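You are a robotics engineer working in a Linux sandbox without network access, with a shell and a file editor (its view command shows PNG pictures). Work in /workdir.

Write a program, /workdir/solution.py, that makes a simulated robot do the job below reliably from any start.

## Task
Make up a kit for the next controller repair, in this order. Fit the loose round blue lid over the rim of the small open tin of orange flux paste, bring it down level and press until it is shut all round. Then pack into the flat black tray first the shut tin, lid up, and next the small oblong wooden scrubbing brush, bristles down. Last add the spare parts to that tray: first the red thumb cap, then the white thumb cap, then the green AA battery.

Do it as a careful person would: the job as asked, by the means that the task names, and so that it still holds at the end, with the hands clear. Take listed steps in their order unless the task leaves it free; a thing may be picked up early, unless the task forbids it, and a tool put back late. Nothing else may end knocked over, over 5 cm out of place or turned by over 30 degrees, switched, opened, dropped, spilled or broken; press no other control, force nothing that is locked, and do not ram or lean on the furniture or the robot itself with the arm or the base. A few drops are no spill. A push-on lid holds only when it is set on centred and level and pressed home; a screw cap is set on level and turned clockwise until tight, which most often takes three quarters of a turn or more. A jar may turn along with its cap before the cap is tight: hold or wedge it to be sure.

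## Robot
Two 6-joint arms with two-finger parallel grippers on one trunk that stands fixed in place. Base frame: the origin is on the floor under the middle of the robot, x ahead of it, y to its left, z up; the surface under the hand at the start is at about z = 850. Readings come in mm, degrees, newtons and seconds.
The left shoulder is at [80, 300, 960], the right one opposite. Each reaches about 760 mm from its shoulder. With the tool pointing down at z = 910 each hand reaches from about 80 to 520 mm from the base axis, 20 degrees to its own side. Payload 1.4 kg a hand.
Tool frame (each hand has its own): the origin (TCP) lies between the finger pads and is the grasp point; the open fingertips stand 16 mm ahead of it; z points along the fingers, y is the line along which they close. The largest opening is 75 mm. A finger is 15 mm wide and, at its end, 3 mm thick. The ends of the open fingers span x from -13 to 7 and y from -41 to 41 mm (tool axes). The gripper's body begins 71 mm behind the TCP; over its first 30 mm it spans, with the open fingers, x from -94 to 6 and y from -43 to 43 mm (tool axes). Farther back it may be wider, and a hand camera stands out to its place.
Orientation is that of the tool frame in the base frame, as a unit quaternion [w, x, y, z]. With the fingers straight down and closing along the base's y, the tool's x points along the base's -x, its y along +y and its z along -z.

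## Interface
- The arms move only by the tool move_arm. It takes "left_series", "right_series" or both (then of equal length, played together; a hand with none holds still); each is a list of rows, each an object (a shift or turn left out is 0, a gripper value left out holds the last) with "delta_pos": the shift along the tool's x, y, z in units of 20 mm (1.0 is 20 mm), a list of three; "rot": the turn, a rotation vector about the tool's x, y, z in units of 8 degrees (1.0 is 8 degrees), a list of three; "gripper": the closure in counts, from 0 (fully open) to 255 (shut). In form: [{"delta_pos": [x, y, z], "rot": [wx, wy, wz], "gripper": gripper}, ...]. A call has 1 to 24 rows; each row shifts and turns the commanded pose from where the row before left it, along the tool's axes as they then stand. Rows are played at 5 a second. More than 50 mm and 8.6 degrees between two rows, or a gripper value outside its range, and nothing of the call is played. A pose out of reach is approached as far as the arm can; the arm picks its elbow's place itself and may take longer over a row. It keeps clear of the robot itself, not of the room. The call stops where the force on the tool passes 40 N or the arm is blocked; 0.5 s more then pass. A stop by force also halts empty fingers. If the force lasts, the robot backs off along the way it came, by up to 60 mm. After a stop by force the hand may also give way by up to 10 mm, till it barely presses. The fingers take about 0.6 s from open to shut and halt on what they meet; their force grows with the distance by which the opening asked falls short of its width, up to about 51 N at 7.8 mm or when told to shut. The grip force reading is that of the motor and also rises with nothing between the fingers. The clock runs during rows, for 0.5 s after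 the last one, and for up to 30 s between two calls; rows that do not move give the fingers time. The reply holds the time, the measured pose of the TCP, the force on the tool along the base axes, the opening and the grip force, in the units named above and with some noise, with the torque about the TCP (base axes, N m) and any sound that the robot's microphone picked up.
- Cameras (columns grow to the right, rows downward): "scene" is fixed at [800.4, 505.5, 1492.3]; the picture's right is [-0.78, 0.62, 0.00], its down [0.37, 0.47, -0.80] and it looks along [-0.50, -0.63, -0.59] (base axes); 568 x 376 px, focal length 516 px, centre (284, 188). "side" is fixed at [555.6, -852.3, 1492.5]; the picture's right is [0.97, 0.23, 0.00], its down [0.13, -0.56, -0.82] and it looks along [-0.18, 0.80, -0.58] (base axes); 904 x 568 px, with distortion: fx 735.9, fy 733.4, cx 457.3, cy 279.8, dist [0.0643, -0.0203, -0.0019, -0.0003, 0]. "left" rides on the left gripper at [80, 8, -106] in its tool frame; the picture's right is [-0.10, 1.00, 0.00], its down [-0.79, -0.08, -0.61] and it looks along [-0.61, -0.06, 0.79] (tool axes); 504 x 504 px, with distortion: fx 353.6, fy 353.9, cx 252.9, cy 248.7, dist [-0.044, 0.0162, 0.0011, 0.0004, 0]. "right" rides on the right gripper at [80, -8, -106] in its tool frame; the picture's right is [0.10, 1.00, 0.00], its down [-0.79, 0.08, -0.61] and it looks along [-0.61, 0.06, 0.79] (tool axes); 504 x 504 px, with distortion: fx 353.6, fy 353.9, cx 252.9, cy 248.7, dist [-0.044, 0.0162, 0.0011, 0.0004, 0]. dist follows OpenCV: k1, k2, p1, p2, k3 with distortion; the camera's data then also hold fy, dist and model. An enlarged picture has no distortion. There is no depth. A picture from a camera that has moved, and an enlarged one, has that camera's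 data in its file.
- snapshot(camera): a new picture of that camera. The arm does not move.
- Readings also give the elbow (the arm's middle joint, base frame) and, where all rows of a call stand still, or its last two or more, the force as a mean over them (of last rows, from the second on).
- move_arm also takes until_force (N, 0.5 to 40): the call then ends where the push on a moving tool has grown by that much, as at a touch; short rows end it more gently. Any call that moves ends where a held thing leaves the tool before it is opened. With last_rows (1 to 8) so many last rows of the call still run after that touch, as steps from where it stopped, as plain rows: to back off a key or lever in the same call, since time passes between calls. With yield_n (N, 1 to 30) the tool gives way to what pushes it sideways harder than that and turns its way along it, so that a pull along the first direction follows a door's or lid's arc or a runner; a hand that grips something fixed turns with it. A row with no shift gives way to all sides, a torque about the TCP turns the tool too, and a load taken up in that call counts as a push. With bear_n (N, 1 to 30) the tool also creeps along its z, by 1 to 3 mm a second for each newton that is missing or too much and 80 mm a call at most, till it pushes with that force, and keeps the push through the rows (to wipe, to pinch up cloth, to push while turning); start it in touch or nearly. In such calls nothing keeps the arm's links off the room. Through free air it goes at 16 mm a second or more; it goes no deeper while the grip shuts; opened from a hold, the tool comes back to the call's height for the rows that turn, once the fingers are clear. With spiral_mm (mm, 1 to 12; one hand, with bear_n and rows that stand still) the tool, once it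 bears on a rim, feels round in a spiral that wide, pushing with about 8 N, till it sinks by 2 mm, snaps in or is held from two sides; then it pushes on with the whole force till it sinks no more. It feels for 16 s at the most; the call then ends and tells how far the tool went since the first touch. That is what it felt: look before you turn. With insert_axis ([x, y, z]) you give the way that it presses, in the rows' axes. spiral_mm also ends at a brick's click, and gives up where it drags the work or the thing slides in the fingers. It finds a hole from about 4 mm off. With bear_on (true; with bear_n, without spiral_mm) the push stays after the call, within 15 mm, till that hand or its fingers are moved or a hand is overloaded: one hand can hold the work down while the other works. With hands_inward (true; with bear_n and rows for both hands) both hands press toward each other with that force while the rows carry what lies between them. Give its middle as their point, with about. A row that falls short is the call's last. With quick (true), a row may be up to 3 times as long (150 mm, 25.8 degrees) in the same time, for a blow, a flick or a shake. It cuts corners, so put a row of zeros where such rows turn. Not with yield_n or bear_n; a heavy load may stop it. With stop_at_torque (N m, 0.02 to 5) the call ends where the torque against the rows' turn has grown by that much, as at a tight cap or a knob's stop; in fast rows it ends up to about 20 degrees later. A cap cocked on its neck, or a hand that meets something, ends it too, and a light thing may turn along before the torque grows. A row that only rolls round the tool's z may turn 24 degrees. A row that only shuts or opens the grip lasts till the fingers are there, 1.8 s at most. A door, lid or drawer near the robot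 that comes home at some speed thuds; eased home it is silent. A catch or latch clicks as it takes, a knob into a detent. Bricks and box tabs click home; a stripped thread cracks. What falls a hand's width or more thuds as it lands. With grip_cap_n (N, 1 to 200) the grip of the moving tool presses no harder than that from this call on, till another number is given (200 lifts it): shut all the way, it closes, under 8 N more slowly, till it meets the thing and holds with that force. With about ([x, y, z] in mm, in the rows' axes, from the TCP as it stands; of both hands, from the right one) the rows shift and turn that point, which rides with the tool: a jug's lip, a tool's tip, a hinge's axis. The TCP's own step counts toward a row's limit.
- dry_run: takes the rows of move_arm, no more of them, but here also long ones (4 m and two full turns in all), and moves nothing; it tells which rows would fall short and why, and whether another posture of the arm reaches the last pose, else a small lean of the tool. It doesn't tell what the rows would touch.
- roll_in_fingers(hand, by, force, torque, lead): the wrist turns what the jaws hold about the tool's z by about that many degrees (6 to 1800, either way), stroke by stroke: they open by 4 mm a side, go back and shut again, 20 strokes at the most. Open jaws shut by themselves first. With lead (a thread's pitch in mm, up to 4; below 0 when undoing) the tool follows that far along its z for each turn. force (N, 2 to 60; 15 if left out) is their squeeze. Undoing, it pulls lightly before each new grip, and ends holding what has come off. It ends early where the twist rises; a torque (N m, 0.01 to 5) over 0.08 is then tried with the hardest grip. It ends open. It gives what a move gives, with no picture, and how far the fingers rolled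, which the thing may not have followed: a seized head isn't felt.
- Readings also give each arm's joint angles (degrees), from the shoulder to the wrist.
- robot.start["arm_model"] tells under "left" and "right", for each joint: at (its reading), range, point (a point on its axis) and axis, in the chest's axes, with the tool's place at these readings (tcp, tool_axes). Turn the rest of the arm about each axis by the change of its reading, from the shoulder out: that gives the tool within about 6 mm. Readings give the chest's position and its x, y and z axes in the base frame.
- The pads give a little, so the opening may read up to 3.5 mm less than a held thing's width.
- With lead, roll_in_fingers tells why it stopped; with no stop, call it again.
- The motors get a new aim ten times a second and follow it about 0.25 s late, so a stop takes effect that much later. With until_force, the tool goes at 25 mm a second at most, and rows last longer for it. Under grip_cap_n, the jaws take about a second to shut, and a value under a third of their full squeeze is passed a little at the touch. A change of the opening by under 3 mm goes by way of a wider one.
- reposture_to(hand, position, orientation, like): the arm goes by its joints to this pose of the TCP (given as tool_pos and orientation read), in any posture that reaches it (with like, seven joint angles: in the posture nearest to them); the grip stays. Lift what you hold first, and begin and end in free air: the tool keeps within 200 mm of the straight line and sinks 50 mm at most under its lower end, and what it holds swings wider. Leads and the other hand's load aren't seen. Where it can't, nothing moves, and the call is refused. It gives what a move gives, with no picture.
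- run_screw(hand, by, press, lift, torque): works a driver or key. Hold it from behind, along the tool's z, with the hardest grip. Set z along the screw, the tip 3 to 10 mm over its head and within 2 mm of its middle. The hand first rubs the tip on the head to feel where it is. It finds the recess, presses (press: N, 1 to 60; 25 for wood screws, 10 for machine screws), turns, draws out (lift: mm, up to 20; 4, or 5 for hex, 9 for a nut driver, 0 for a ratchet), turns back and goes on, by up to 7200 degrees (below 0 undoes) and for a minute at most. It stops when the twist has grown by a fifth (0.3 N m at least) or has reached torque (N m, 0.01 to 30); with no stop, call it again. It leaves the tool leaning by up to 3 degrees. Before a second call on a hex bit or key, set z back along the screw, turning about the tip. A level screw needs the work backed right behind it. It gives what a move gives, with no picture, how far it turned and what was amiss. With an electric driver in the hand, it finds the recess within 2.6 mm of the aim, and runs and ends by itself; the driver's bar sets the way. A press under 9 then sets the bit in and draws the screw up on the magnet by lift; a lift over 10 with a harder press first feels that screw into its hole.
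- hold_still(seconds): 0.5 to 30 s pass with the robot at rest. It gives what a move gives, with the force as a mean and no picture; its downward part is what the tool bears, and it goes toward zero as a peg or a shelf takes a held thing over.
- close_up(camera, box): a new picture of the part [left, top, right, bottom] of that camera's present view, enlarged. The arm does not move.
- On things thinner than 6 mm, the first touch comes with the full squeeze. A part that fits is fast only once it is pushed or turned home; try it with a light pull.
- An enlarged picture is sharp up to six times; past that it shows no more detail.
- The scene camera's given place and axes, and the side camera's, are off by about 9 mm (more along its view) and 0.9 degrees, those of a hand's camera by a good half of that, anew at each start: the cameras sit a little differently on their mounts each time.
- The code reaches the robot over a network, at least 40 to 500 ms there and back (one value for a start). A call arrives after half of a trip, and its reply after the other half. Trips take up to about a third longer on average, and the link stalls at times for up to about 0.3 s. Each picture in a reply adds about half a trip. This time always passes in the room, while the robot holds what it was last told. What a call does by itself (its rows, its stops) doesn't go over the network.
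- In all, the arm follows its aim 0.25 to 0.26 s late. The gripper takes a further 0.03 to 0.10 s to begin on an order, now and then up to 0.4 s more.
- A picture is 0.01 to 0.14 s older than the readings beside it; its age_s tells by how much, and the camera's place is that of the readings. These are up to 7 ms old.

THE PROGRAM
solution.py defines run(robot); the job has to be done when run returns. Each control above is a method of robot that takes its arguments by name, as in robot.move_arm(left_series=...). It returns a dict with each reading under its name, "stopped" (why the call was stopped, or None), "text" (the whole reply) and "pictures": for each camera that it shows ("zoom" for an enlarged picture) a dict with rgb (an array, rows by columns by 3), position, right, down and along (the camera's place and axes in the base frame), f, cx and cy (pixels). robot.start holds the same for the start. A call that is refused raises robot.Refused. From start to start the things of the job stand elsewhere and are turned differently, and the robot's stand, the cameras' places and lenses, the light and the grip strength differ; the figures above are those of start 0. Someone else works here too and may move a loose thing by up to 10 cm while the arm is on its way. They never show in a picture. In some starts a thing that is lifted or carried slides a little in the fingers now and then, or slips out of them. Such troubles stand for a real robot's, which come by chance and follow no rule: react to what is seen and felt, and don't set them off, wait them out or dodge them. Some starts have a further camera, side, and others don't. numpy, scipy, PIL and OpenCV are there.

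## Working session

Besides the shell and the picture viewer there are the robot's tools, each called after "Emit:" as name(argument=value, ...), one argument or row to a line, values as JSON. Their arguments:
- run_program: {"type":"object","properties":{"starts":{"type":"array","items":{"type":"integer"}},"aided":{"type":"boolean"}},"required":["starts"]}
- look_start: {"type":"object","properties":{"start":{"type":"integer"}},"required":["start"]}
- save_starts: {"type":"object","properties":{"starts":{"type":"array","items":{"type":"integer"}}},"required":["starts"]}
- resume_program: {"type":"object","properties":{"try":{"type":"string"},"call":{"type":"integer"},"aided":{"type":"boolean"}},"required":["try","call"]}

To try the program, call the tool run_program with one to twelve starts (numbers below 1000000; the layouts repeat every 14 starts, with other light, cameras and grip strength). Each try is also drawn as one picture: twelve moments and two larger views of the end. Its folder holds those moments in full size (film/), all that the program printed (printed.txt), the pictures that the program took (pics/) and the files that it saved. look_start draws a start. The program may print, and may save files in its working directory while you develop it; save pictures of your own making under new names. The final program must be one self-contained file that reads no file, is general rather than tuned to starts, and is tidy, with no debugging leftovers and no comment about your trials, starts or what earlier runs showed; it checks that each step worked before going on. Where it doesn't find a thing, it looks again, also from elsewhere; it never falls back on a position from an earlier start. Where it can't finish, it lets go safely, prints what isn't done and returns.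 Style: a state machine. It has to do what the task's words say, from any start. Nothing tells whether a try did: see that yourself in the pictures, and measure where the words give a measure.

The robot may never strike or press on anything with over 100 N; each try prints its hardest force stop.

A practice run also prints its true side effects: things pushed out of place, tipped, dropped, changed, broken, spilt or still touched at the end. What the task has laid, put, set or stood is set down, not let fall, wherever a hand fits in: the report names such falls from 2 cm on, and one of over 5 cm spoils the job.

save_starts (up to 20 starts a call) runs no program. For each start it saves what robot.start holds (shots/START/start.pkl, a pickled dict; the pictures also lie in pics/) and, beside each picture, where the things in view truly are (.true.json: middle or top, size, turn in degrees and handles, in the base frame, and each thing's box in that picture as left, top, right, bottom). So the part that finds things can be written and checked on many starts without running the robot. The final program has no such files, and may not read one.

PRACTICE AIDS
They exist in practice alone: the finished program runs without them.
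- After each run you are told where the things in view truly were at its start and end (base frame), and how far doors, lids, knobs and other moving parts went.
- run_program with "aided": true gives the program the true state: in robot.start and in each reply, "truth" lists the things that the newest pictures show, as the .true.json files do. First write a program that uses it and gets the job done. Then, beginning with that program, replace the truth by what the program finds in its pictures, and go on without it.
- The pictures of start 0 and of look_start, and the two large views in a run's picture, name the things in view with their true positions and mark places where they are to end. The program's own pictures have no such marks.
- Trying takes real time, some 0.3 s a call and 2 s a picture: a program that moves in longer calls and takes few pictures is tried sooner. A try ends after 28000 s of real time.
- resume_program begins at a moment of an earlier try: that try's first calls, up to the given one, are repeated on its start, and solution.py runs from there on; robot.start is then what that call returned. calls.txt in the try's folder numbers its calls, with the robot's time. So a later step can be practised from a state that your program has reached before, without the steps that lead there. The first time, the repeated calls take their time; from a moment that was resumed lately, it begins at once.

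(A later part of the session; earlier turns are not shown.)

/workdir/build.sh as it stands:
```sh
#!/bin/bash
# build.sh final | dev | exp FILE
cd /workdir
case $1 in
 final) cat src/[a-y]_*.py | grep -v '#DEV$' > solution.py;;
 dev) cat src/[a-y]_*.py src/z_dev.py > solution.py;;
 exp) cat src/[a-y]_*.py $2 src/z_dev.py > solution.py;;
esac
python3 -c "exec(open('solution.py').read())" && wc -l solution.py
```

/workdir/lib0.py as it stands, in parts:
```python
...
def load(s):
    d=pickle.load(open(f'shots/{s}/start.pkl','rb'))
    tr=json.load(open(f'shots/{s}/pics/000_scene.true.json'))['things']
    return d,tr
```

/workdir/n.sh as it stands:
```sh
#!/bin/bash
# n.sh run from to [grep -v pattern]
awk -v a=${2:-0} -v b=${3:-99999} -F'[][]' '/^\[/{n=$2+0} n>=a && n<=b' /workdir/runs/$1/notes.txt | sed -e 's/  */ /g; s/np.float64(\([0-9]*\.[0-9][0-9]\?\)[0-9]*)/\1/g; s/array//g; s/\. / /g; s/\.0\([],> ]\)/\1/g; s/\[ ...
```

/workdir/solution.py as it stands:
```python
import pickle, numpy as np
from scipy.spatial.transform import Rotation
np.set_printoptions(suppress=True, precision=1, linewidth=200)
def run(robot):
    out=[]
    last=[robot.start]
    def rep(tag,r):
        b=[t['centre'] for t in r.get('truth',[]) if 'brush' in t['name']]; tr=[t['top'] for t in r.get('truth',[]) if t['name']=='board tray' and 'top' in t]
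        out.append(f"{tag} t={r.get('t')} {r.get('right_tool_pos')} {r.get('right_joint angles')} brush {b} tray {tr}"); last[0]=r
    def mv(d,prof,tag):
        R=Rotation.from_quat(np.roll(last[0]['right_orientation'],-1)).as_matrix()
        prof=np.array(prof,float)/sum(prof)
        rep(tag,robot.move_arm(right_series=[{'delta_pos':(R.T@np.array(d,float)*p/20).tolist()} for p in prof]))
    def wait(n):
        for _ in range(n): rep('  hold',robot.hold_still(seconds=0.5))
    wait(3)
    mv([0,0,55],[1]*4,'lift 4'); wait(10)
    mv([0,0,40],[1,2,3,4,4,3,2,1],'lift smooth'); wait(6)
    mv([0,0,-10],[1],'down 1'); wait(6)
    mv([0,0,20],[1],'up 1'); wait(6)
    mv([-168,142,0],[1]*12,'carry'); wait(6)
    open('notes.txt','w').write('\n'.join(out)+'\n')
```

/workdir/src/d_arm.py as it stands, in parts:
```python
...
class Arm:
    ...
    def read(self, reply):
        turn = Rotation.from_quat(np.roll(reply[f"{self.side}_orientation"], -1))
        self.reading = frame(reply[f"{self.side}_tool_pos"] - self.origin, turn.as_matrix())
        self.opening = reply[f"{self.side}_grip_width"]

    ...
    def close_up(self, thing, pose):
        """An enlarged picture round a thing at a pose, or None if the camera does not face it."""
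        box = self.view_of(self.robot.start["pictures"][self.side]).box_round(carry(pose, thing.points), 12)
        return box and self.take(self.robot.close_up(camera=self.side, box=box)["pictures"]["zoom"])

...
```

Emit:
resume_program(
  try="012_start12",
  call=136,
  aided=true,
)

```text
start 12: the program ran to its end; ended at 219 s after 42 calls; force stops 0; side effects: board tray was pushed out of place; board brush is still touched; picture: runs/013_start12/film.png
truly, at the start (base frame, mm): flux tin middle [495.0, -203.0, 859.0], turned -27.0 degrees; board tray top [640.0, -2.0, 852.0], turned 85.0 degrees; board brush middle [687.0, -161.0, 867.0], turned -163.0 degrees; spare thumb cap middle [569.0, 208.0, 859.0], turned 171.0 degrees; spare thumb cap middle [391.0, 55.0, 859.0], turned -154.0 degrees; aa battery middle [372.0, 179.0, 857.0], turned 143.0 degrees; flux tin lid middle [470.0, -110.0, 854.0], turned -90.0 degrees; sponge middle [650.0, 220.0, 866.0]; insulating tape middle [470.0, -40.0, 859.0], turned -90.0 degrees; rubber stamp middle [665.0, 385.0, 889.0], turned -90.0 degrees; repair ticket middle [637.0, 500.0, 850.0], turned -90.0 degrees; new joystick module middle [746.0, 210.0, 863.0], turned -90.0 degrees; new joystick module middle [746.0, 172.0, 863.0], turned -90.0 degrees; scrap tray middle [770.0, 300.0, 867.0], turned -90.0 degrees; worn joystick module middle [773.0, 322.0, 863.0], turned -90.0 degrees; new joystick module middle [746.0, 134.0, 863.0], turned -90.0 degrees
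truly, at the end (base frame, mm): flux tin middle [573.0, 84.0, 861.0], turned -21.0 degrees; board tray top [622.0, 75.0, 852.0], turned 72.0 degrees; board brush middle [577.0, -29.0, 906.0], turned -161.0 degrees; spare thumb cap middle [569.0, 208.0, 859.0], turned 171.0 degrees; spare thumb cap middle [391.0, 55.0, 859.0], turned -154.0 degrees; aa battery middle [372.0, 179.0, 857.0], turned 143.0 degrees; insulating tape middle [470.0, -40.0, 859.0], turned -90.0 degrees; flux tin lid middle [573.0, 84.0, 869.0], turned -114.0 degrees; board tray middle [622.0, 75.0, 856.0], turned 72.0 degrees; sponge middle [650.0, 220.0, 866.0]; used thumb cap middle [828.0, -10.0, 859.0], turned -90.0 degrees; new joystick module middle [753.0, 160.0, 863.0], turned -95.0 degrees; used thumb cap middle [828.0, 35.0, 859.0], turned -90.0 degrees; new joystick module middle [755.0, 197.0, 863.0], turned -95.0 degrees; new thumb cap middle [798.0, 156.0, 861.0], turned -95.0 degrees; parts tray middle [779.0, 194.0, 861.0], turned -95.0 degrees
truly, parts that move: tweezers leg turns from 0 (shut) to 4 (open) degrees: -0 at the start, -0 to -0 on the way, -0 at the end; flux remover spray trigger turns from 0 (shut) to 20 (open) degrees: -0 at the start, -0 to -0 on the way, -0 at the end; ultrasonic cleaner start button slides from 0 (shut) to 2 (open) mm: -0 at the start, -0 to -0 on the way, -0 at the end
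```

```bash
cd /workdir; sed 's/\.0\b//g; s/,//g' runs/013_start12/notes.txt; ./build.sh dev
```

```text
  hold t=168.1 [722.6 -176 870.4] [8.9 66.5 0 39.8 22.2 81.8 -4.6] brush [[752 -166 867] [818 -250 855]] tray [[640 -2 852]]
  hold t=169.2 [722.6 -176 870.4] [8.9 66.5 0 39.8 22.2 81.8 -4.6] brush [[752 -166 867] [818 -250 855]] tray [[640 -2 852]]
  hold t=170.4 [722.6 -176 870.4] [8.9 66.5 0 39.8 22.2 81.8 -4.6] brush [[752 -166 867] [818 -250 855]] tray [[640 -2 852]]
lift 4 t=172.1 [716.2 -177.2 905.4] [8.9 72.9 0 17.2 41.4 81.8 -4.6] brush [[759 -164 941] [818 -250 855]] tray [[640 -2 852]]
  hold t=173.3 [717.1 -176.5 903.9] [8.9 73 0 17.5 40.9 81.8 -4.6] brush [[744 -167 897] [818 -250 855]] tray [[640 -2 852]]
  hold t=174.5 [717.1 -176.5 903.9] [8.9 73 0 17.5 40.9 81.8 -4.6] brush [[744 -167 897] [818 -250 855]] tray [[640 -2 852]]
  hold t=175.7 [717.1 -176.5 904] [8.9 73 0 17.5 40.9 81.8 -4.6] brush [[744 -167 897] [818 -250 855]] tray [[640 -2 852]]
  hold t=176.8 [717.1 -176.5 904.1] [8.9 73 0 17.5 40.9 81.8 -4.6] brush [[744 -167 897] [818 -250 855]] tray [[640 -2 852]]
  hold t=178 [717.1 -176.5 904.1] [8.9 73 0 17.5 40.9 81.8 -4.6] brush [[744 -167 897] [818 -250 855]] tray [[640 -2 852]]
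  hold t=179.2 [717.1 -176.5 904.2] [8.9 73 0 17.6 40.9 81.8 -4.6] brush [[744 -167 897] [818 -250 855]] tray [[640 -2 852]]
  hold t=180.4 [717 -176.5 904.2] [8.9 72.9 0 17.6 40.9 81.8 -4.6] brush [[744 -167 897] [818 -250 855]] tray [[640 -2 852]]
  hold t=181.6 [717 -176.5 904.3] [8.9 72.9 0 17.6 40.9 81.8 -4.6] brush [[744 -167 897] [818 -250 855]] tray [[640 -2 852]]
  hold t=182.8 [717 -176.5 904.3] [8.9 72.9 0 17.6 40.9 81.8 -4.6] brush [[744 -167 897] [818 -250 855]] tray [[640 -2 852]]
  hold t=183.9 [717 -176.5 904.4] [8.9 72.9 0 17.6 40.9 81.8 -4.6] brush [[744 -167 897] [818 -250 855]] tray [[640 -2 852]]
lift smooth t=185.2 [722.4 -175.7 940.3] [8.9 70.7 0 16.2 40.6 81.8 -4.6] brush [[746 -166 902] [818 -250 855]] tray [[640 -2 852]]
  hold t=186.4 [719.2 -176.3 933.8] [8.9 70.8 0 16.7 41.3 81.8 -4.6] brush [[752 -165 919] [818 -250 855]] tray [[640 -2 852]]
  hold t=187.6 [720.1 -176.1 937.2] [8.9 70.8 0 16.2 41.3 81.8 -4.6] brush [[758 -164 937] [818 -250 855]] tray [[640 -2 852]]
  hold t=188.8 [720.1 -176.1 937.2] [8.9 70.8 0 16.1 41.3 81.8 -4.6] brush [[758 -164 937] [818 -250 855]] tray [[640 -2 852]]
  hold t=190 [720.2 -176.1 937.2] [8.9 70.8 0 16.1 41.3 81.8 -4.6] brush [[758 -164 937] [818 -250 855]] tray [[640 -2 852]]
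  hold t=191.2 [720.2 -176.1 937.3] [8.9 70.8 0 16.1 41.3 81.8 -4.6] brush [[758 -164 937] [818 -250 855]] tray [[640 -2 852]]
  hold t=192.3 [720.2 -176.1 937.3] [8.9 70.8 0 16.1 41.3 81.8 -4.6] brush [[758 -164 937] [818 -250 855]] tray [[640 -2 852]]
down 1 t=193.3 [713.5 -176.7 893.8] [8.9 70.7 0 23.8 38 81.8 -4.6] brush [[753 -165 914] [818 -250 855]] tray [[640 -2 852]]
  hold t=194.5 [716.6 -176.7 900.5] [8.9 70.2 0 23.9 37.2 81.8 -4.6] brush [[742 -167 893] [818 -250 855]] tray [[640 -2 852]]
  hold t=195.7 [716.4 -176.7 900] [8.9 70.2 0 24 37.1 81.8 -4.6] brush [[742 -167 893] [818 -250 855]] tray [[640 -2 852]]
  hold t=196.8 [716.3 -176.7 900.1] [8.9 70.2 0 24.1 37.1 81.8 -4.6] brush [[742 -167 893] [818 -250 855]] tray [[640 -2 852]]
  hold t=198 [716.3 -176.7 900.1] [8.9 70.2 0 24.1 37.1 81.8 -4.6] brush [[742 -167 893] [818 -250 855]] tray [[640 -2 852]]
  hold t=199.2 [716.3 -176.7 900.2] [8.9 70.2 0 24.1 37.1 81.8 -4.6] brush [[742 -167 893] [818 -250 855]] tray [[640 -2 852]]
  hold t=200.4 [716.3 -176.7 900.3] [8.9 70.1 0 24.1 37.1 81.8 -4.6] brush [[742 -167 893] [818 -250 855]] tray [[640 -2 852]]
up 1 t=201.3 [716.2 -176.8 911.9] [8.9 71.9 0 18 41.2 81.8 -4.6] brush [[746 -166 912] [818 -250 855]] tray [[640 -2 852]]
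  hold t=202.5 [716.7 -176.7 914.3] [8.9 71.9 0 17.7 41.2 81.8 -4.6] brush [[744 -167 907] [818 -250 855]] tray [[640 -2 852]]
  hold t=203.7 [716.6 -176.7 914.4] [8.9 71.9 0 17.7 41.2 81.8 -4.6] brush [[744 -167 907] [818 -250 855]] tray [[640 -2 852]]
  hold t=204.8 [716.6 -176.7 914.5] [8.9 71.9 0 17.8 41.2 81.8 -4.6] brush [[744 -167 908] [818 -250 855]] tray [[640 -2 852]]
  hold t=206 [716.6 -176.7 914.5] [8.9 71.8 0 17.8 41.2 81.8 -4.6] brush [[744 -167 908] [818 -250 855]] tray [[640 -2 852]]
  hold t=207.2 [716.5 -176.7 914.6] [8.9 71.8 0 17.8 41.2 81.8 -4.6] brush [[744 -167 908] [818 -250 855]] tray [[640 -2 852]]
  hold t=208.4 [716.5 -176.7 914.6] [8.9 71.8 0 17.8 41.2 81.8 -4.6] brush [[744 -167 908] [818 -250 855]] tray [[640 -2 852]]
carry t=211.5 [548.3 -40.8 910.6] [30 32.4 0 90.6 7.7 99 8.3] brush [[557 -41 871]] tray [[620 70 852]]
  hold t=212.6 [546.4 -41.8 909.1] [30 32.4 0 90.6 8.3 99 8.3] brush [[577 -29 904]] tray [[622 75 852]]
  hold t=213.8 [546.5 -41.7 909.3] [30 32.4 0 90.6 8.3 99 8.3] brush [[577 -29 905]] tray [[622 75 852]]
  hold t=215 [546.6 -41.5 909.6] [30 32.4 0 90.6 8.3 99 8.3] brush [[577 -29 905]] tray [[622 75 852]]
  hold t=216.2 [546.7 -41.6 909.8] [30 32.4 0 90.5 8.3 99 8.3] brush [[577 -29 905]] tray [[622 75 852]]
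  hold t=217.4 [546.7 -41.5 910] [30 32.3 0 90.5 8.3 99 8.3] brush [[577 -29 905]] tray [[622 75 852]]
  hold t=218.6 [546.8 -41.4 910.3] [30 32.3 0 90.5 8.3 99 8.3] brush [[577 -29 906]] tray [[622 75 852]]
1384 solution.py
```

```bash
cd /workdir; cat > x4.py <<'E'
import pickle, numpy as np
from scipy.spatial.transform import Rotation
np.set_printoptions(suppress=True, precision=1, linewidth=200)
def run(robot):
    out=[]
    last=[robot.start]
    def tb(r): return [t for t in r.get('truth',[]) if t['name']=='board brush'][0]
    def mv(d,prof,tag,n=9):
        R=Rotation.from_quat(np.roll(last[0]['right_orientation'],-1)).as_matrix()
        prof=np.array(prof,float)/sum(prof)
        r=robot.move_arm(right_series=[{'delta_pos':(R.T@np.array(d,float)*p/20).tolist()} for p in prof])
        T=[tb(r)['centre']];Z=[]
        out.append(f"{tag} dt={r['t']-last[0]['t']:.1f} {r['right_tool_pos']} {r['right_joint angles']} {r['stopped']} {[l for l in r['text'].splitlines() if not l.startswith(('t:','left','right','chest'))]}")
        for _ in range(n):
            s=robot.close_up(camera='right',box=[200,100,300,200]); T.append(tb(s)['centre']); Z.append(s['pictures']['zoom']['position'][2])
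        r=robot.hold_still(seconds=1.5); last[0]=r; E=np.array(tb(r)['centre'])
        out.append(f"    true dz {np.array(T)[:,2]-E[2]} dx {np.array(T)[:,0]-E[0]} dy {np.array(T)[:,1]-E[1]}\n    read dz {np.array(Z)-Z[-1] if Z else ''} end {r['right_tool_pos']} true-read {E-r['right_tool_pos']}")
    mv([-10,-2,25],[1]*8,'lift',0)
    mv([-60,-12,70],[1]*14,'in up',0)
    mv([-100,-20,0],[1]*5,'in 20/row')
    mv([100,20,0],[1]*5,'out 20/row')
    mv([-100,-20,0],[1]*10,'in 10/row')
    mv([100,20,0],np.sin(np.linspace(0,np.pi,12)[1:-1]),'out smooth')
    mv([0,0,40],[1]*4,'up')
    mv([0,0,-40],[1]*4,'down')
    mv([-20,100,0],[1]*5,'side')
    open('notes.txt','w').write('\n'.join(out)+'\n')
E
cp x4.py solution.py
```

```text
(no output)
```

Emit:
resume_program(
  try="012_start12",
  call=136,
  aided=true,
)

```text
start 12: the program ran to its end; ended at 224 s after 81 calls; force stops 0; side effects: board brush is still touched; picture: runs/014_start12/film.png
truly, at the start (base frame, mm): flux tin middle [495.0, -203.0, 859.0], turned -27.0 degrees; board tray top [640.0, -2.0, 852.0], turned 85.0 degrees; board brush middle [687.0, -161.0, 867.0], turned -163.0 degrees; spare thumb cap middle [569.0, 208.0, 859.0], turned 171.0 degrees; spare thumb cap middle [391.0, 55.0, 859.0], turned -154.0 degrees; aa battery middle [372.0, 179.0, 857.0], turned 143.0 degrees; flux tin lid middle [470.0, -110.0, 854.0], turned -90.0 degrees; sponge middle [650.0, 220.0, 866.0]; insulating tape middle [470.0, -40.0, 859.0], turned -90.0 degrees; rubber stamp middle [665.0, 385.0, 889.0], turned -90.0 degrees; repair ticket middle [637.0, 500.0, 850.0], turned -90.0 degrees; new joystick module middle [746.0, 210.0, 863.0], turned -90.0 degrees; new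 joystick module middle [746.0, 172.0, 863.0], turned -90.0 degrees; scrap tray middle [770.0, 300.0, 867.0], turned -90.0 degrees; worn joystick module middle [773.0, 322.0, 863.0], turned -90.0 degrees; new joystick module middle [746.0, 134.0, 863.0], turned -90.0 degrees
truly, at the end (base frame, mm): flux tin middle [590.0, -4.0, 861.0], turned -8.0 degrees; board tray top [640.0, -2.0, 852.0], turned 85.0 degrees; board brush middle [656.0, -79.0, 963.0], turned -161.0 degrees; spare thumb cap middle [569.0, 208.0, 859.0], turned 171.0 degrees; spare thumb cap middle [391.0, 55.0, 859.0], turned -154.0 degrees; aa battery middle [372.0, 179.0, 857.0], turned 143.0 degrees; flux tin lid middle [590.0, -4.0, 869.0], turned -101.0 degrees; board tray middle [640.0, -2.0, 856.0], turned 85.0 degrees; insulating tape middle [470.0, -40.0, 859.0], turned -90.0 degrees; flux remover spray trigger middle [860.0, -86.0, 1030.0], turned to -0.0 degrees (shut 0.0, open 20.0); used thumb cap middle [828.0, -10.0, 859.0], turned -90.0 degrees; flux remover spray middle [870.0, -115.0, 962.0], turned -70.0 degrees; used thumb cap middle [828.0, 35.0, 859.0], turned -90.0 degrees; new joystick module middle [746.0, 134.0, 863.0], turned -90.0 degrees; flux brush middle [818.0, -250.0, 855.0], turned -88.0 degrees; ultrasonic cleaner start button middle [875.0, 46.0, 886.0], slid to -0.0 (shut 0.0, open 2.0)
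truly, parts that move: flux remover spray trigger turns from 0 (shut) to 20 (open) degrees: -0 at the start, -0 to -0 on the way, -0 at the end; ultrasonic cleaner start button slides from 0 (shut) to 2 (open) mm: -0 at the start, -0 to -0 on the way, -0 at the end
```

```bash
cd /workdir; sed 's/\.0\b//g; s/,//g; s/\. / /g; s/  */ /g' runs/014_start12/notes.txt; ./build.sh dev; sed -n 141,153p runs/014_start12/calls.txt | tr '\n' ';'
```

```text
lift dt=2.3 [712.3 -178.2 883] [8.8 63 0 43.1 23.5 81.8 -4.6] None []
 true dz [0.] dx [1.] dy [0.]
 read dz end [712.2 -178.2 882.9] true-read [28.8 11.2 -4.9]
in up dt=3.4 [652.5 -188.6 953] [8.7 41.4 0 66.6 21.6 81.7 -4.6] None []
 true dz [0.] dx [0.] dy [0.]
 read dz end [652.1 -188.7 953] true-read [29.9 11.7 -4 ]
in 20/row dt=1.7 [549.1 -207.9 954.7] [8.2 17.7 0 101.9 10.5 81.5 -4.8] None []
 true dz [0 0 0 0 0 0 0 0 0 0.] dx [1 1 1 1 1 1 1 1 1 0.] dy [0 0 0 0 0 0 0 0 0 0.]
 read dz [0 0 0 0 0 0 0 0 0.] end [548.9 -208.1 954.4] true-read [29.1 13.1 -3.4]
out 20/row dt=1.7 [647.7 -191 963.9] [8.5 39.5 0 67.7 21.9 81.6 -4.7] None []
 true dz [0 0 0 0 0 0 0 0 0 0.] dx [0 0 0 0 0 0 0 0 0 0.] dy [-1 -1 -1 -1 -1 -1 -1 -1 -1 -1.]
 read dz [-0.1 -0.1 -0.1 -0.1 -0.1 -0.1 -0.1 0 0 ] end [647.9 -190.9 964.2] true-read [30.1 10.9 -3.2]
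in 10/row dt=2.7 [549.9 -208.9 956.1] [8.1 17.8 0 101.3 11.2 81.4 -4.9] None []
 true dz [1 1 0 0 0 0 0 0 0 0.] dx [0 0 0 0 0 0 0 0 0 0.] dy [1 0 0 0 0 0 0 0 0 0.]
 read dz [0.4 0 0 0 0 0 0 0 0 ] end [549.2 -209.6 955.4] true-read [29.8 12.6 -3.4]
out smooth dt=2.7 [648 -191.6 967.9] [8.4 39.4 0 67 22.6 81.5 -4.8] None []
 true dz [-1 -1 -1 -1 -1 -1 -1 -1 -1 -1.] dx [0 0 0 0 0 0 0 0 0 0.] dy [0 0 0 0 0 0 0 0 0 0.]
 read dz [-0.1 0 0 0 0 0 0 0 0 ] end [648.4 -191.5 968.4] true-read [29.6 9.5 -2.4]
up dt=1.4 [649.2 -191.4 1007.4] [8.4 40.1 0 56.9 32 81.5 -4.8] None []
 true dz [0 0 0 0 0 0 0 0 0 0.] dx [0 0 0 0 0 0 0 0 0 0.] dy [0 0 0 0 0 0 0 0 0 0.]
 read dz [ 0 -0.1 -0.1 0 0 0 0 0 0 ] end [649.4 -191.3 1007.4] true-read [29.6 10.3 -2.4]
down dt=1.5 [649 -191.6 970.3] [8.4 39.7 0 65.9 23.5 81.4 -4.8] None []
 true dz [0 0 0 0 0 0 0 0 0 0.] dx [0 0 0 0 0 0 0 0 0 0.] dy [0 0 0 0 0 0 0 0 0 0.]
 read dz [0.2 0.2 0.1 0.1 0.1 0.1 0.1 0 0 ] end [648.8 -191.1 969.6] true-read [30.2 10.1 -2.6]
side dt=1.7 [625.8 -92.3 965.1] [20.1 40.6 0 65.4 23 90.4 2.3] None []
 true dz [-2 -1 0 0 0 0 0 0 0 0.] dx [-1 0 0 0 0 0 0 0 0 0.] dy [0 0 0 0 0 0 0 0 0 0.]
 read dz [-0.5 0 0 0 0 0 0 0 0 ] end [626.5 -91.2 966.9] true-read [29.5 12.2 -3.9]
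1384 solution.py
141 178.7 s move_arm;142 178.9 s close_up;143 179.2 s close_up;144 179.5 s close_up;145 179.7 s close_up;146 180.0 s close_up;147 180.3 s close_up;148 180.6 s close_up;149 180.9 s close_up;150 181.2 s close_up;151 183.4 s hold_still;152 185.1 s move_arm;153 185.3 s close_up;
```

```bash
cd /workdir; cat > e12.py <<'E'
import pickle,glob,numpy as np,re
from scipy.spatial.transform import Rotation
np.set_printoptions(suppress=True,precision=1,linewidth=200)
rows=[]
for d in sorted(glob.glob('runs/012*')):
    st,L=pickle.load(open(d+'/log.pkl','rb'))
    for l in open(d+'/notes.txt'):
        m=re.match(r'\[(\d+)\]\s+move (\w+) \[(.*?)\] off \[(.*?)\]',l)
        if m:
            i=int(m[1])-1; s=m[2]; off=np.array(m[4].split(),float); g=np.array(m[3].split(),float)
            j=L[i][2][s+'_joint angles']; k=i-1
            while k>=0 and s+'_joint angles' not in L[k][2]: k-=1
            j0=(L[k][2] if k>=0 else st)[s+'_joint angles']
            rows.append((d[-2:],i+1,j0[3],j[3],off[2],len(L[i][1][s+'_series']),g[4],L[i][2]['t']-(L[k][2] if k>=0 else st)['t'],k==i-1))
R=np.array([r[1:] for r in rows]); mn=np.minimum(R[:,1],R[:,2])
for lo,hi in [(0,20),(20,25),(25,30),(30,35),(35,40),(40,45),(45,50),(50,60),(60,80),(80,140)]:
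    m=(mn>=lo)&(mn<hi)
    if m.any(): print(lo,hi,m.sum(),'rms',np.sqrt((R[m,3]**2).mean()).round(1),'min',R[m,3].min(),'max',R[m,3].max())
for r in rows:
    if min(r[2],r[3])<36: print(r[:7],round(r[7],1) if r[8] else '')
print(st['arm_model']['right']['range'])
E
python3 e12.py
```

```text
0 20 7 rms 7.7 min -9.3 max 9.9
20 25 9 rms 9.0 min -15.1 max 2.5
30 35 12 rms 7.5 min -11.9 max 12.0
35 40 33 rms 4.3 min -10.9 max 8.7
40 45 87 rms 4.2 min -17.9 max 7.4
45 50 104 rms 4.3 min -15.3 max 8.8
50 60 182 rms 3.4 min -12.0 max 9.4
60 80 127 rms 2.6 min -7.7 max 5.8
80 140 345 rms 2.2 min -10.1 max 5.9
('12', 123, 51.1, 31.9, np.float64(-11.9), 2, np.float64(55.0)) 
('12', 124, 31.9, 35.4, np.float64(-10.0), 1, np.float64(55.0)) 0.9
('12', 125, 35.4, 35.8, np.float64(2.0), 1, np.float64(55.0)) 0.9
('12', 129, 34.7, 38.1, np.float64(8.7), 3, np.float64(55.0)) 1.3
('12', 130, 38.1, 35.0, np.float64(-2.3), 2, np.float64(55.0)) 1.1
('12', 131, 35.0, 35.4, np.float64(-1.6), 1, np.float64(55.0)) 0.9
('12', 132, 35.4, 40.5, np.float64(8.7), 4, np.float64(55.0)) 1.4
('12', 138, 39.8, 21.9, np.float64(-12.0), 4, np.float64(54.9)) 
('12', 139, 21.9, 30.8, np.float64(-3.0), 2, np.float64(54.9)) 1.1
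('12', 141, 30.8, 23.4, np.float64(2.5), 1, np.float64(54.6)) 
('12', 142, 23.4, 98.8, np.float64(-15.1), 12, np.float64(59.0)) 3.1
('12', 148, 89.5, 33.1, np.float64(4.1), 7, np.float64(59.0)) 
('12', 149, 33.1, 34.2, np.float64(-0.3), 1, np.float64(59.0)) 0.9
('12', 151, 34.2, 39.9, np.float64(6.2), 3, np.float64(59.0)) 
('13', 88, 48.7, 16.7, np.float64(3.3), 5, np.float64(50.0)) 
('13', 89, 16.7, 19.1, np.float64(-8.6), 1, np.float64(50.0)) 1.0
('13', 90, 19.1, 18.9, np.float64(-8.2), 1, np.float64(50.0)) 1.1
('13', 94, 17.8, 33.8, np.float64(-9.3), 2, np.float64(50.0)) 1.2
('13', 95, 33.8, 33.2, np.float64(5.0), 2, np.float64(50.0)) 1.3
('13', 96, 33.2, 32.2, np.float64(8.8), 1, np.float64(50.0)) 1.0
('13', 97, 32.2, 39.2, np.float64(-4.8), 5, np.float64(50.0)) 1.9
('13', 102, 39.0, 23.1, np.float64(-4.2), 4, np.float64(50.3)) 
('13', 103, 23.1, 20.9, np.float64(1.1), 1, np.float64(50.3)) 1.1
('13', 105, 20.9, 99.0, np.float64(-11.3), 12, np.float64(48.7)) 
('t8', 93, 45.5, 24.5, np.float64(0.6), 6, np.float64(50.0)) 
('t8', 97, 23.2, 34.4, np.float64(-13.9), 2, np.float64(50.0)) 1.3
('t8', 98, 34.4, 30.9, np.float64(12.0), 2, np.float64(50.0)) 1.3
('t8', 99, 30.9, 33.0, np.float64(-0.4), 2, np.float64(50.0)) 1.4
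('t8', 100, 33.0, 37.9, np.float64(-6.2), 4, np.float64(50.0)) 1.7
('t8', 105, 37.9, 16.8, np.float64(9.9), 4, np.float64(50.3)) 
('t8', 106, 16.8, 17.5, np.float64(-1.3), 1, np.float64(50.3)) 1.1
('t8', 108, 17.5, 104.2, np.float64(-8.5), 16, np.float64(50.2)) 
[[-148.0, 173.0], [-88.0, 118.0], [0.0, 0.0], [2.0, 175.0], [-88.0, 88.0], [2.0, 178.0], [-118.0, 118.0]]
```

```bash
cd /workdir; cat > e13.py <<'E'
import pickle,glob,numpy as np,re,sys
from scipy.spatial.transform import Rotation
np.set_printoptions(suppress=True,precision=1,linewidth=200)
for d in sorted(glob.glob(f'runs/{sys.argv[1]}*')):
    st,L=pickle.load(open(d+'/log.pkl','rb')); held={}
    for i,(n,k,r) in enumerate(L):
        if n!='move_arm' or not isinstance(r,dict): continue
        s='left' if 'left_series' in k else 'right'
        p=np.array(r[s+'_tool_pos']); R=Rotation.from_quat(np.roll(r[s+'_orientation'],-1)).as_matrix()
        g=k[s+'_series'][0].get('gripper')
        T=[t for t in r['truth'] if 'centre' in t and t['name'] in('board brush','flux tin lid','aa battery','spare thumb cap')]
        t=min(T,key=lambda t:np.linalg.norm(t['centre']-p))
        if g==255: held[s]=(t['name'],R.T@(t['centre']-p))
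        elif g is not None: held.pop(s,None)
        elif s in held and t['name']==held[s][0]:
            e=t['centre']-(p+R@held[s][1])
            if abs(e[2])>float(sys.argv[2]): print(d[-2:],i+1,t['name'],e,t['tilt'],r[s+'_joint angles'],len(k[s+'_series']))
E
python3 e13.py 012 7
```

```text
t1 130 board brush [ 3.7 -0.2 -7.6] 3 [21.6, 23.2, 0.0, 101.7, 6.5, 88.0, 2.6] 15
t1 132 board brush [ 1.6  6.5 -7.7] 3 [18.9, 57.1, 0.0, 42.5, 32.4, 75.3, -9.3] 7
t1 133 board brush [ 2.   6.3 -8.9] 4 [18.6, 57.4, 0.0, 43.1, 32.2, 74.6, -9.1] 1
t1 135 board brush [ 2.5  5.1 -7.7] 5 [18.7, 59.4, 0.0, 43.5, 30.9, 71.9, -15.6] 3
t1 136 board brush [ 1.7  5.6 -8.6] 5 [18.6, 59.4, 0.0, 43.7, 31.8, 72.1, -15.4] 1
t1 137 board brush [ 3.   5.8 -9.1] 4 [18.7, 59.2, 0.0, 47.3, 26.8, 72.2, -15.3] 3
t1 138 board brush [ 2.2  7.  -8.1] 3 [18.6, 59.0, 0.0, 48.1, 25.8, 72.2, -15.1] 3
t1 139 board brush [ 2.6  5.9 -8.2] 3 [18.7, 59.1, 0.0, 47.8, 26.5, 72.2, -15.3] 3
12 112 board brush [ -3.6  -0.9 -34.2] 0 [11.3, 57.5, 0.0, 46.2, 30.3, 86.3, -1.5] 4
12 113 board brush [ -3.1  -0.5 -38.1] 0 [11.3, 57.7, 0.0, 44.6, 32.0, 86.2, -1.5] 1
12 138 board brush [10.   0.9 27.7] 1 [9.0, 71.2, 0.0, 21.9, 37.4, 81.9, -4.7] 4
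12 139 board brush [-6.6 -0.9 -9.7] 1 [8.9, 66.5, 0.0, 30.8, 30.9, 81.8, -4.5] 2
12 141 board brush [ 3.6  2.  16.3] 2 [8.8, 68.9, 0.0, 23.4, 36.5, 81.7, -4.4] 1
12 142 board brush [-5.5  0.4 -7.7] 2 [28.0, 31.1, 0.0, 98.8, -4.4, 91.4, 1.5] 12
```

```bash
cd /workdir; python3 - <<'E'
s=open('x4.py').read()
a=s.index("    mv([-10,-2,25]"); b=s.index("    open('notes")
s=s[:a]+"""    mv([0,0,55],[1]*4,'lift 4',12)
    mv([0,0,40],[1,2,3,4,4,3,2,1],'lift smooth',12)
    mv([-60,-12,50],[1]*4,'in up',9)
    mv([30,6,0],[1]*2,'out')
    mv([20,4,0],[1]*1,'out')
    mv([0,0,-20],[1]*2,'down')
    mv([0,0,20],[1]*2,'up')
    mv([8,2,0],[1]*1,'out')
    mv([-168,142,0],[1]*12,'carry')
"""+s[b:]
open('x4.py','w').write(s)
E
cp x4.py solution.py
```

```text
(no output)
```

Emit:
resume_program(
  try="012_start12",
  call=136,
  aided=true,
)

```text
start 12: the program ran to its end; ended at 223 s after 105 calls; force stops 0; side effects: none; picture: runs/015_start12/film.png
truly, at the start (base frame, mm): flux tin middle [495.0, -203.0, 859.0], turned -27.0 degrees; board tray top [640.0, -2.0, 852.0], turned 85.0 degrees; board brush middle [687.0, -161.0, 867.0], turned -163.0 degrees; spare thumb cap middle [569.0, 208.0, 859.0], turned 171.0 degrees; spare thumb cap middle [391.0, 55.0, 859.0], turned -154.0 degrees; aa battery middle [372.0, 179.0, 857.0], turned 143.0 degrees; flux tin lid middle [470.0, -110.0, 854.0], turned -90.0 degrees; sponge middle [650.0, 220.0, 866.0]; insulating tape middle [470.0, -40.0, 859.0], turned -90.0 degrees; rubber stamp middle [665.0, 385.0, 889.0], turned -90.0 degrees; repair ticket middle [637.0, 500.0, 850.0], turned -90.0 degrees; new joystick module middle [746.0, 210.0, 863.0], turned -90.0 degrees; new joystick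 module middle [746.0, 172.0, 863.0], turned -90.0 degrees; scrap tray middle [770.0, 300.0, 867.0], turned -90.0 degrees; worn joystick module middle [773.0, 322.0, 863.0], turned -90.0 degrees; new joystick module middle [746.0, 134.0, 863.0], turned -90.0 degrees
truly, at the end (base frame, mm): flux tin middle [590.0, -4.0, 861.0], turned -8.0 degrees; board tray top [640.0, -2.0, 852.0], turned 85.0 degrees; board brush middle [678.0, -197.0, 867.0], turned -160.0 degrees; spare thumb cap middle [569.0, 208.0, 859.0], turned 171.0 degrees; spare thumb cap middle [391.0, 55.0, 859.0], turned -154.0 degrees; aa battery middle [372.0, 179.0, 857.0], turned 143.0 degrees; flux tin lid middle [590.0, -4.0, 869.0], turned -101.0 degrees; insulating tape middle [470.0, -40.0, 859.0], turned -90.0 degrees; board tray middle [640.0, -2.0, 856.0], turned 85.0 degrees; new joystick module middle [746.0, 134.0, 863.0], turned -90.0 degrees; sponge middle [650.0, 220.0, 866.0]; used thumb cap middle [828.0, -10.0, 859.0], turned -90.0 degrees; new joystick module middle [746.0, 172.0, 863.0], turned -90.0 degrees; used thumb cap middle [828.0, 35.0, 859.0], turned -90.0 degrees; new thumb cap middle [792.0, 134.0, 861.0], turned -90.0 degrees; flux remover spray trigger middle [860.0, -86.0, 1030.0], turned to -0.0 degrees (shut 0.0, open 20.0)
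truly, parts that move: flux remover spray trigger turns from 0 (shut) to 20 (open) degrees: -0 at the start, -0 to -0 on the way, -0 at the end; ultrasonic cleaner start button slides from 0 (shut) to 2 (open) mm: -0 at the start, -0 to -0 on the way, -0 at the end; battery charger right release latch turns from 0 (shut) to 12 (open) degrees: -0 at the start, -0 to -0 on the way, -0 at the end; battery charger left release latch turns from 0 (shut) to 12 (open) degrees: -0 at the start, -0 to -0 on the way, -0 at the end
```

```bash
cd /workdir; sed 's/\.0\b//g; s/,//g; s/\. / /g; s/  */ /g' runs/015_start12/notes.txt; ./build.sh dev
```

```text
lift 4 dt=1.5 [719.5 -176.4 919.7] [8.9 71.7 0 17.4 40.6 81.8 -4.6] None []
 true dz [30 4 0 0 0 0 0 0 0 0 0 0 0.] dx [30 -7 0 0 0 0 0 0 0 0 0 0 0.] dy [11 -3 0 0 0 0 0 0 0 0 0 0 0.]
 read dz [-16.5 -9.7 -9.9 3.4 5.3 4.7 -2.9 0.5 0.1 0.1 0 0 ] end [721.7 -176.4 931] true-read [-43.7 -20.6 -64 ]
lift smooth dt=0.9 [721.4 -176.5 930.8] [8.9 71 0 17.2 40.3 81.9 -4.6] stopped in row 1 (right hand): the held thing left the tool; the commanded pose is now the measured one ['stopped in row 1 (right hand): the held thing left the tool; the commanded pose is now the measured one']
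 true dz [0 0 0 0 0 0 0 0 0 0 0 0 0.] dx [0 0 0 0 0 0 0 0 0 0 0 0 0.] dy [0 0 0 0 0 0 0 0 0 0 0 0 0.]
 read dz [-0.1 -0.1 -0.1 0 0 0 0 0 0 0 0 0 ] end [721.5 -176.5 931.1] true-read [-43.5 -20.5 -64.1]
in up dt=1.5 [664.5 -186.2 982.4] [8.8 42.5 0 59.6 25 81.9 -4.7] None []
 true dz [0 0 0 0 0 0 0 0 0 0.] dx [0 0 0 0 0 0 0 0 0 0.] dy [0 0 0 0 0 0 0 0 0 0.]
 read dz [ 0.6 0.8 -0.8 -2.4 -2.2 -0.5 0 0 0 ] end [659.2 -187.4 984.9] true-read [ 18.8 -9.6 -117.9]
out dt=1.1 [691.1 -182.1 986.2] [8.8 54.2 0 37.3 36.5 81.9 -4.6] None []
 true dz [0 0 0 0 0 0 0 0 0 0.] dx [0 0 0 0 0 0 0 0 0 0.] dy [0 0 0 0 0 0 0 0 0 0.]
 read dz [2.1 0.2 0.2 0.2 0.1 0.1 0.1 0 0 ] end [691.8 -181.9 988.1] true-read [ -13.8 -15.1 -121.1]
out dt=0.9 [701.6 -179.8 971.9] [8.9 65.6 0 17.3 46.7 81.9 -4.6] None []
 true dz [0 0 0 0 0 0 0 0 0 0.] dx [0 0 0 0 0 0 0 0 0 0.] dy [0 0 0 0 0 0 0 0 0 0.]
 read dz [-0.5 -9.1 2.5 1.7 1.9 0.5 0 0 0 ] end [702.5 -179.5 965.4] true-read [-24.5 -17.5 -98.4]
down dt=1.1 [706.4 -178.7 971.1] [8.9 59 0 32.5 35.5 81.9 -4.6] None []
 true dz [0 0 0 0 0 0 0 0 0 0.] dx [0 0 0 0 0 0 0 0 0 0.] dy [0 0 0 0 0 0 0 0 0 0.]
 read dz [ 4.7 -3.4 -2 -1.1 -0.1 -0.1 -0.1 0 0 ] end [705.2 -178.6 969.2] true-read [ -27.2 -18.4 -102.2]
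up dt=1.1 [703.7 -180 982.2] [8.8 65.4 0 16.1 46.7 81.9 -4.6] None []
 true dz [0 0 0 0 0 0 0 0 0 0.] dx [0 0 0 0 0 0 0 0 0 0.] dy [0 0 0 0 0 0 0 0 0 0.]
 read dz [2.5 0.5 0.1 0.1 0.1 0.1 0.1 0 0 ] end [703.6 -180 982.2] true-read [ -25.6 -17 -115.2]
out dt=0.9 [703.5 -179.8 981.9] [8.8 65.1 0 17 46.3 81.9 -4.6] None []
 true dz [0 0 0 0 0 0 0 0 0 0.] dx [0 0 0 0 0 0 0 0 0 0.] dy [0 0 0 0 0 0 0 0 0 0.]
 read dz [0 0 0 0 0 0 0 0 0.] end [703.6 -179.7 982] true-read [ -25.6 -17.3 -115 ]
carry dt=3.1 [532.9 -40.8 965.9] [30.8 26.2 0 87.3 16.9 98.9 8.8] None []
 true dz [0 0 0 0 0 0 0 0 0 0.] dx [0 0 0 0 0 0 0 0 0 0.] dy [0 0 0 0 0 0 0 0 0 0.]
 read dz [-3.5 -0.3 -0.2 -0.2 -0.2 -0.1 -0.1 -0.1 0 ] end [532.8 -40.4 966.2] true-read [ 145.2 -156.6 -99.2]
1384 solution.py
```

```bash
cd /workdir; for s in 0 1 7 8 13; do echo "-- $s"; W=150 ./n.sh 012_start$s | grep -E '\] tray |\] slot|\] down' | sed 's/wide.*</</' ; done
```

```text
-- 0
[8] tray [573.3 -13.1 0 91] [0.4 0.9 1 0.2] <tray@8 [570 -20 856] yaw -90 tilt 0 z [850 862]>
[67] tray [573.3 -17.6 0 89] [0.5 0.3 0.4 0.4] <tray@67 [570 -20 856] yaw -90 tilt 0 z [850 862]>
[67] slot [526.3 -31 2 -9.1]
[75] down [528.3 -28.8 3.9 -9.2] <lid@75 [527 -30 869] yaw -103 tilt 0 z [865 873]>
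[100] tray [568.7 -19.1 0 89] [0.5 0.5 0.5 0.4] <tray@100 [570 -20 856] yaw -90 tilt 0 z [850 862]>
[100] slot [596.7 -63.8 2 23.9]
[108] down [597.1 -62.1 1.9 24.2] <brush@108 [596 -61 869] yaw 24 tilt 1 z [852 887]>
[133] tray [567.2 -17.6 0 90] [0.5 0.7 0.4 0.8] <tray@133 [570 -20 856] yaw -90 tilt 0 z [850 862]>
[133] slot [556.9 30.7 2 -6.7]
[139] down [557.6 29.5 3.1 -7] <red@139 [556 23 862] yaw -175 tilt 1 z [852 871]>
[166] tray [568.7 -16.1 0 90] [0.5 0.7 0.5 0.6] <tray@166 [570 -20 856] yaw -90 tilt 0 z [850 862]>
[166] slot [506.6 41.8 2 -20.5]
[172] down [505.8 41.4 1.7 -20.6] <white@172 [504 35 862] yaw -141 tilt 0 z [852 871]>
[204] tray [567.2 -20.5 0 89] [0.4 0.4 0.1 0.8] <tray@204 [570 -20 856] yaw -90 tilt 0 z [850 862]>
[204] slot [600.9 -0.3 2 28.7]
[209] down [602.3 1.3 0.2 28.7] <battery@209 [593 0 859] yaw -151 tilt 37 z [849 870]>
-- 1
[8] tray [614.5 -62.8 0 86] [0.4 1 1 0.4] <tray@8 [620 -70 856] yaw -90 tilt 0 z [850 862]>
[99] tray [617.3 -74.8 0 89] [0.8 0.3 0 0.7] <tray@99 [620 -70 856] yaw -90 tilt 0 z [850 862]>
[99] slot [570.5 -74 2 -27.2]
[108] down [571.2 -73.7 2.7 -27.3] <lid@108 [566 -66 869] yaw -108 tilt 1 z [865 874]>
[131] tray [624.7 -77.9 0 89] [0.6 0.6 0.5 0.6] <tray@131 [620 -70 856] yaw -90 tilt 0 z [850 862]>
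[131] slot [663.3 -60.9 2 -141.4]
[139] down [667 -58.9 7.1 -141.2] <brush@139 [660 -48 871] yaw 42 tilt 3 z [851 891]>
[168] tray [614.1 -80.8 0 89] [0.7 0.9 0.5 0.7] <tray@168 [620 -70 856] yaw -90 tilt 0 z [850 862]>
[168] slot [644.4 -129.5 2 -24.1]
[176] down [645.8 -128.9 1.3 -23.9] <red@176 [643 -118 862] yaw -72 tilt 1 z [852 871]>
[207] tray [614.1 -83.8 0 89] [0.5 0.8 0.4 0.8] <tray@207 [620 -70 856] yaw -90 tilt 0 z [850 862]>
[207] slot [594.4 -25.5 2 1.1]
[216] down [595.8 -23.7 1.6 1.2] <white@216 [591 -14 862] yaw 136 tilt 1 z [852 871]>
[239] tray [615.6 -80.8 0 89] [0.7 0.6 0.2 0.9] <tray@239 [620 -70 856] yaw -90 tilt 0 z [850 862]>
[239] slot [570.2 -132.1 2 2.9]
[246] down [570.6 -131.3 0.9 3.3] <battery@246 [570 -122 859] yaw -176 tilt 1 z [852 867]>
-- 7
[8] tray [628.4 25.5 0 87] [1 0.5 0.9 0.3] <tray@8 [620 30 856] yaw -90 tilt 0 z [850 862]>
[85] tray [634.4 31.5 0 90] [0.4 0.3 0.2 0.6] <tray@85 [620 30 856] yaw -90 tilt 0 z [850 862]>
[85] slot [587.6 17.4 2 -19.1]
[93] down [589.3 19.5 3.9 -19.1] <lid@93 [572 20 869] yaw -95 tilt 0 z [865 873]>
[129] tray [634.5 37.5 0 89] [0.2 0.6 0.5 0.5] <tray@129 [620 30 856] yaw -90 tilt 0 z [850 862]>
[129] slot [652.8 -7.1 2 -153.5]
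[135] down [656.2 -5.9 4.3 -153.6] <brush@135 [638 -4 870] yaw -151 tilt 1 z [852 888]>
[163] tray [619.7 23.8 0 91] [0.4 0.5 0.3 0.6] <tray@163 [620 30 856] yaw -90 tilt 0 z [850 862]>
[163] slot [556.6 80.5 2 -23.1]
[172] down [557.6 80.5 2.4 -23] <red@172 [559 84 861] yaw 49 tilt 0 z [852 871]>
[208] tray [625.7 26.8 0 90] [0.4 0.4 0.2 0.7] <tray@208 [620 30 856] yaw -90 tilt 0 z [850 862]>
[208] slot [563.6 -31.1 2 48.9]
[213] down [562.9 -32.2 1.5 48.7] <white@213 [549 -29 864] yaw -4 tilt 0 z [854 873]>
[240] tray [615.2 26.6 0 91] [0.4 0.5 0.5 0.6] <tray@240 [620 30 856] yaw -90 tilt 0 z [850 862]>
[240] slot [614.3 78.7 2 -21.4]
[246] down [616.8 77.8 3.2 -21.4] <battery@246 [620 81 860] yaw 158 tilt 2 z [852 868]>
-- 8
[8] tray [618.2 -70.6 0 93] [0.3 0.9 1 0.3] <tray@8 [620 -70 856] yaw -90 tilt 0 z [850 862]>
[71] tray [615.3 -63 0 89] [0.4 0.3 0 0.8] <tray@71 [620 -70 856] yaw -90 tilt 0 z [850 862]>
[71] slot [568.3 -83.4 2 -17.9]
[79] down [569.8 -82.4 3.8 -17.8] <lid@79 [569 -88 869] yaw -109 tilt 0 z [865 874]>
[110] tray [615.3 -64.5 0 89] [0.4 0.7 0.4 0.5] <tray@110 [620 -70 856] yaw -90 tilt 0 z [850 862]>
[110] slot [653.9 -47.5 2 53]
[117] down [657.6 -47 3.8 52.8] <brush@117 [662 -54 870] yaw -156 tilt 1 z [852 888]>
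[153] tray [627.3 -75 0 90] [0.6 0.4 0.1 0.7] <tray@153 [620 -70 856] yaw -90 tilt 0 z [850 862]>
[153] slot [565.2 -17.1 2 -17.7]
[161] down [566.3 -18.6 2.7 -17.6] <red@161 [553 -17 862] yaw 118 tilt 0 z [852 871]>
[194] tray [615.3 -69 0 90] [0.5 0.7 0.5 0.3] <tray@194 [620 -70 856] yaw -90 tilt 0 z [850 862]>
[194] slot [594.6 -20.8 2 -19.1]
[202] down [595.4 -19.8 2 -19.1] <white@202 [597 -24 862] yaw 133 tilt 1 z [852 871]>
[227] tray [610.8 -67.5 0 90] [0.6 0.6 0.5 0.7] <tray@227 [620 -70 856] yaw -90 tilt 0 z [850 862]>
[227] slot [633.1 -119.6 2 17.5]
[235] down [634 -118.2 2.2 17.7] <battery@235 [628 -125 859] yaw 18 tilt 0 z [852 867]>
-- 13
[8] tray [621.5 -13 0 91] [0.2 0.7 0.7 0.6] <tray@8 [620 -20 856] yaw -90 tilt 0 z [850 862]>
[69] tray [614 -5.5 0 90] [0.2 0.4 0 0.8] <tray@69 [620 -20 856] yaw -90 tilt 0 z [850 862]>
[69] slot [567.3 -26.7 2 -19.8]
[75] down [570.5 -23.3 3 -19.7] <lid@75 [570 -32 869] yaw -108 tilt 0 z [865 873]>
[107] tray [615.5 -5.5 0 91] [0.2 0.6 0.6 0.6] <tray@107 [620 -20 856] yaw -90 tilt 0 z [850 862]>
[107] slot [654.1 -22.5 2 42.4]
[112] down [654.8 -21.7 2.1 42.6] <brush@112 [654 -28 870] yaw 42 tilt 1 z [852 888]>
[141] tray [630.5 -19 0 90] [0.6 0.4 0.2 0.7] <tray@141 [620 -20 856] yaw -90 tilt 0 z [850 862]>
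[141] slot [568.4 38.9 2 -29.4]
[148] down [570.4 37.9 4 -29.4] <red@148 [557 35 862] yaw 172 tilt 0 z [852 871]>
[183] tray [614 -13 0 90.] [0.3 0.6 0.3 0.4] <tray@183 [620 -20 856] yaw -90 tilt 0 z [850 862]>
[183] slot [614 -70.8 2 1.9]
[187] down [614.4 -71.7 2 1.9] <white@187 [615 -76 864] yaw 102 tilt 0 z [854 874]>
[212] tray [630.5 -13.9 0 92] [0.7 0.4 0.3 0.6] <tray@212 [620 -20 856] yaw -90 tilt 0 z [850 862]>
[212] slot [617.6 37.8 2 155]
[218] down [620.8 35.8 5 155.1] <battery@218 [601 35 859] yaw -26 tilt 2 z [852 867]>
```

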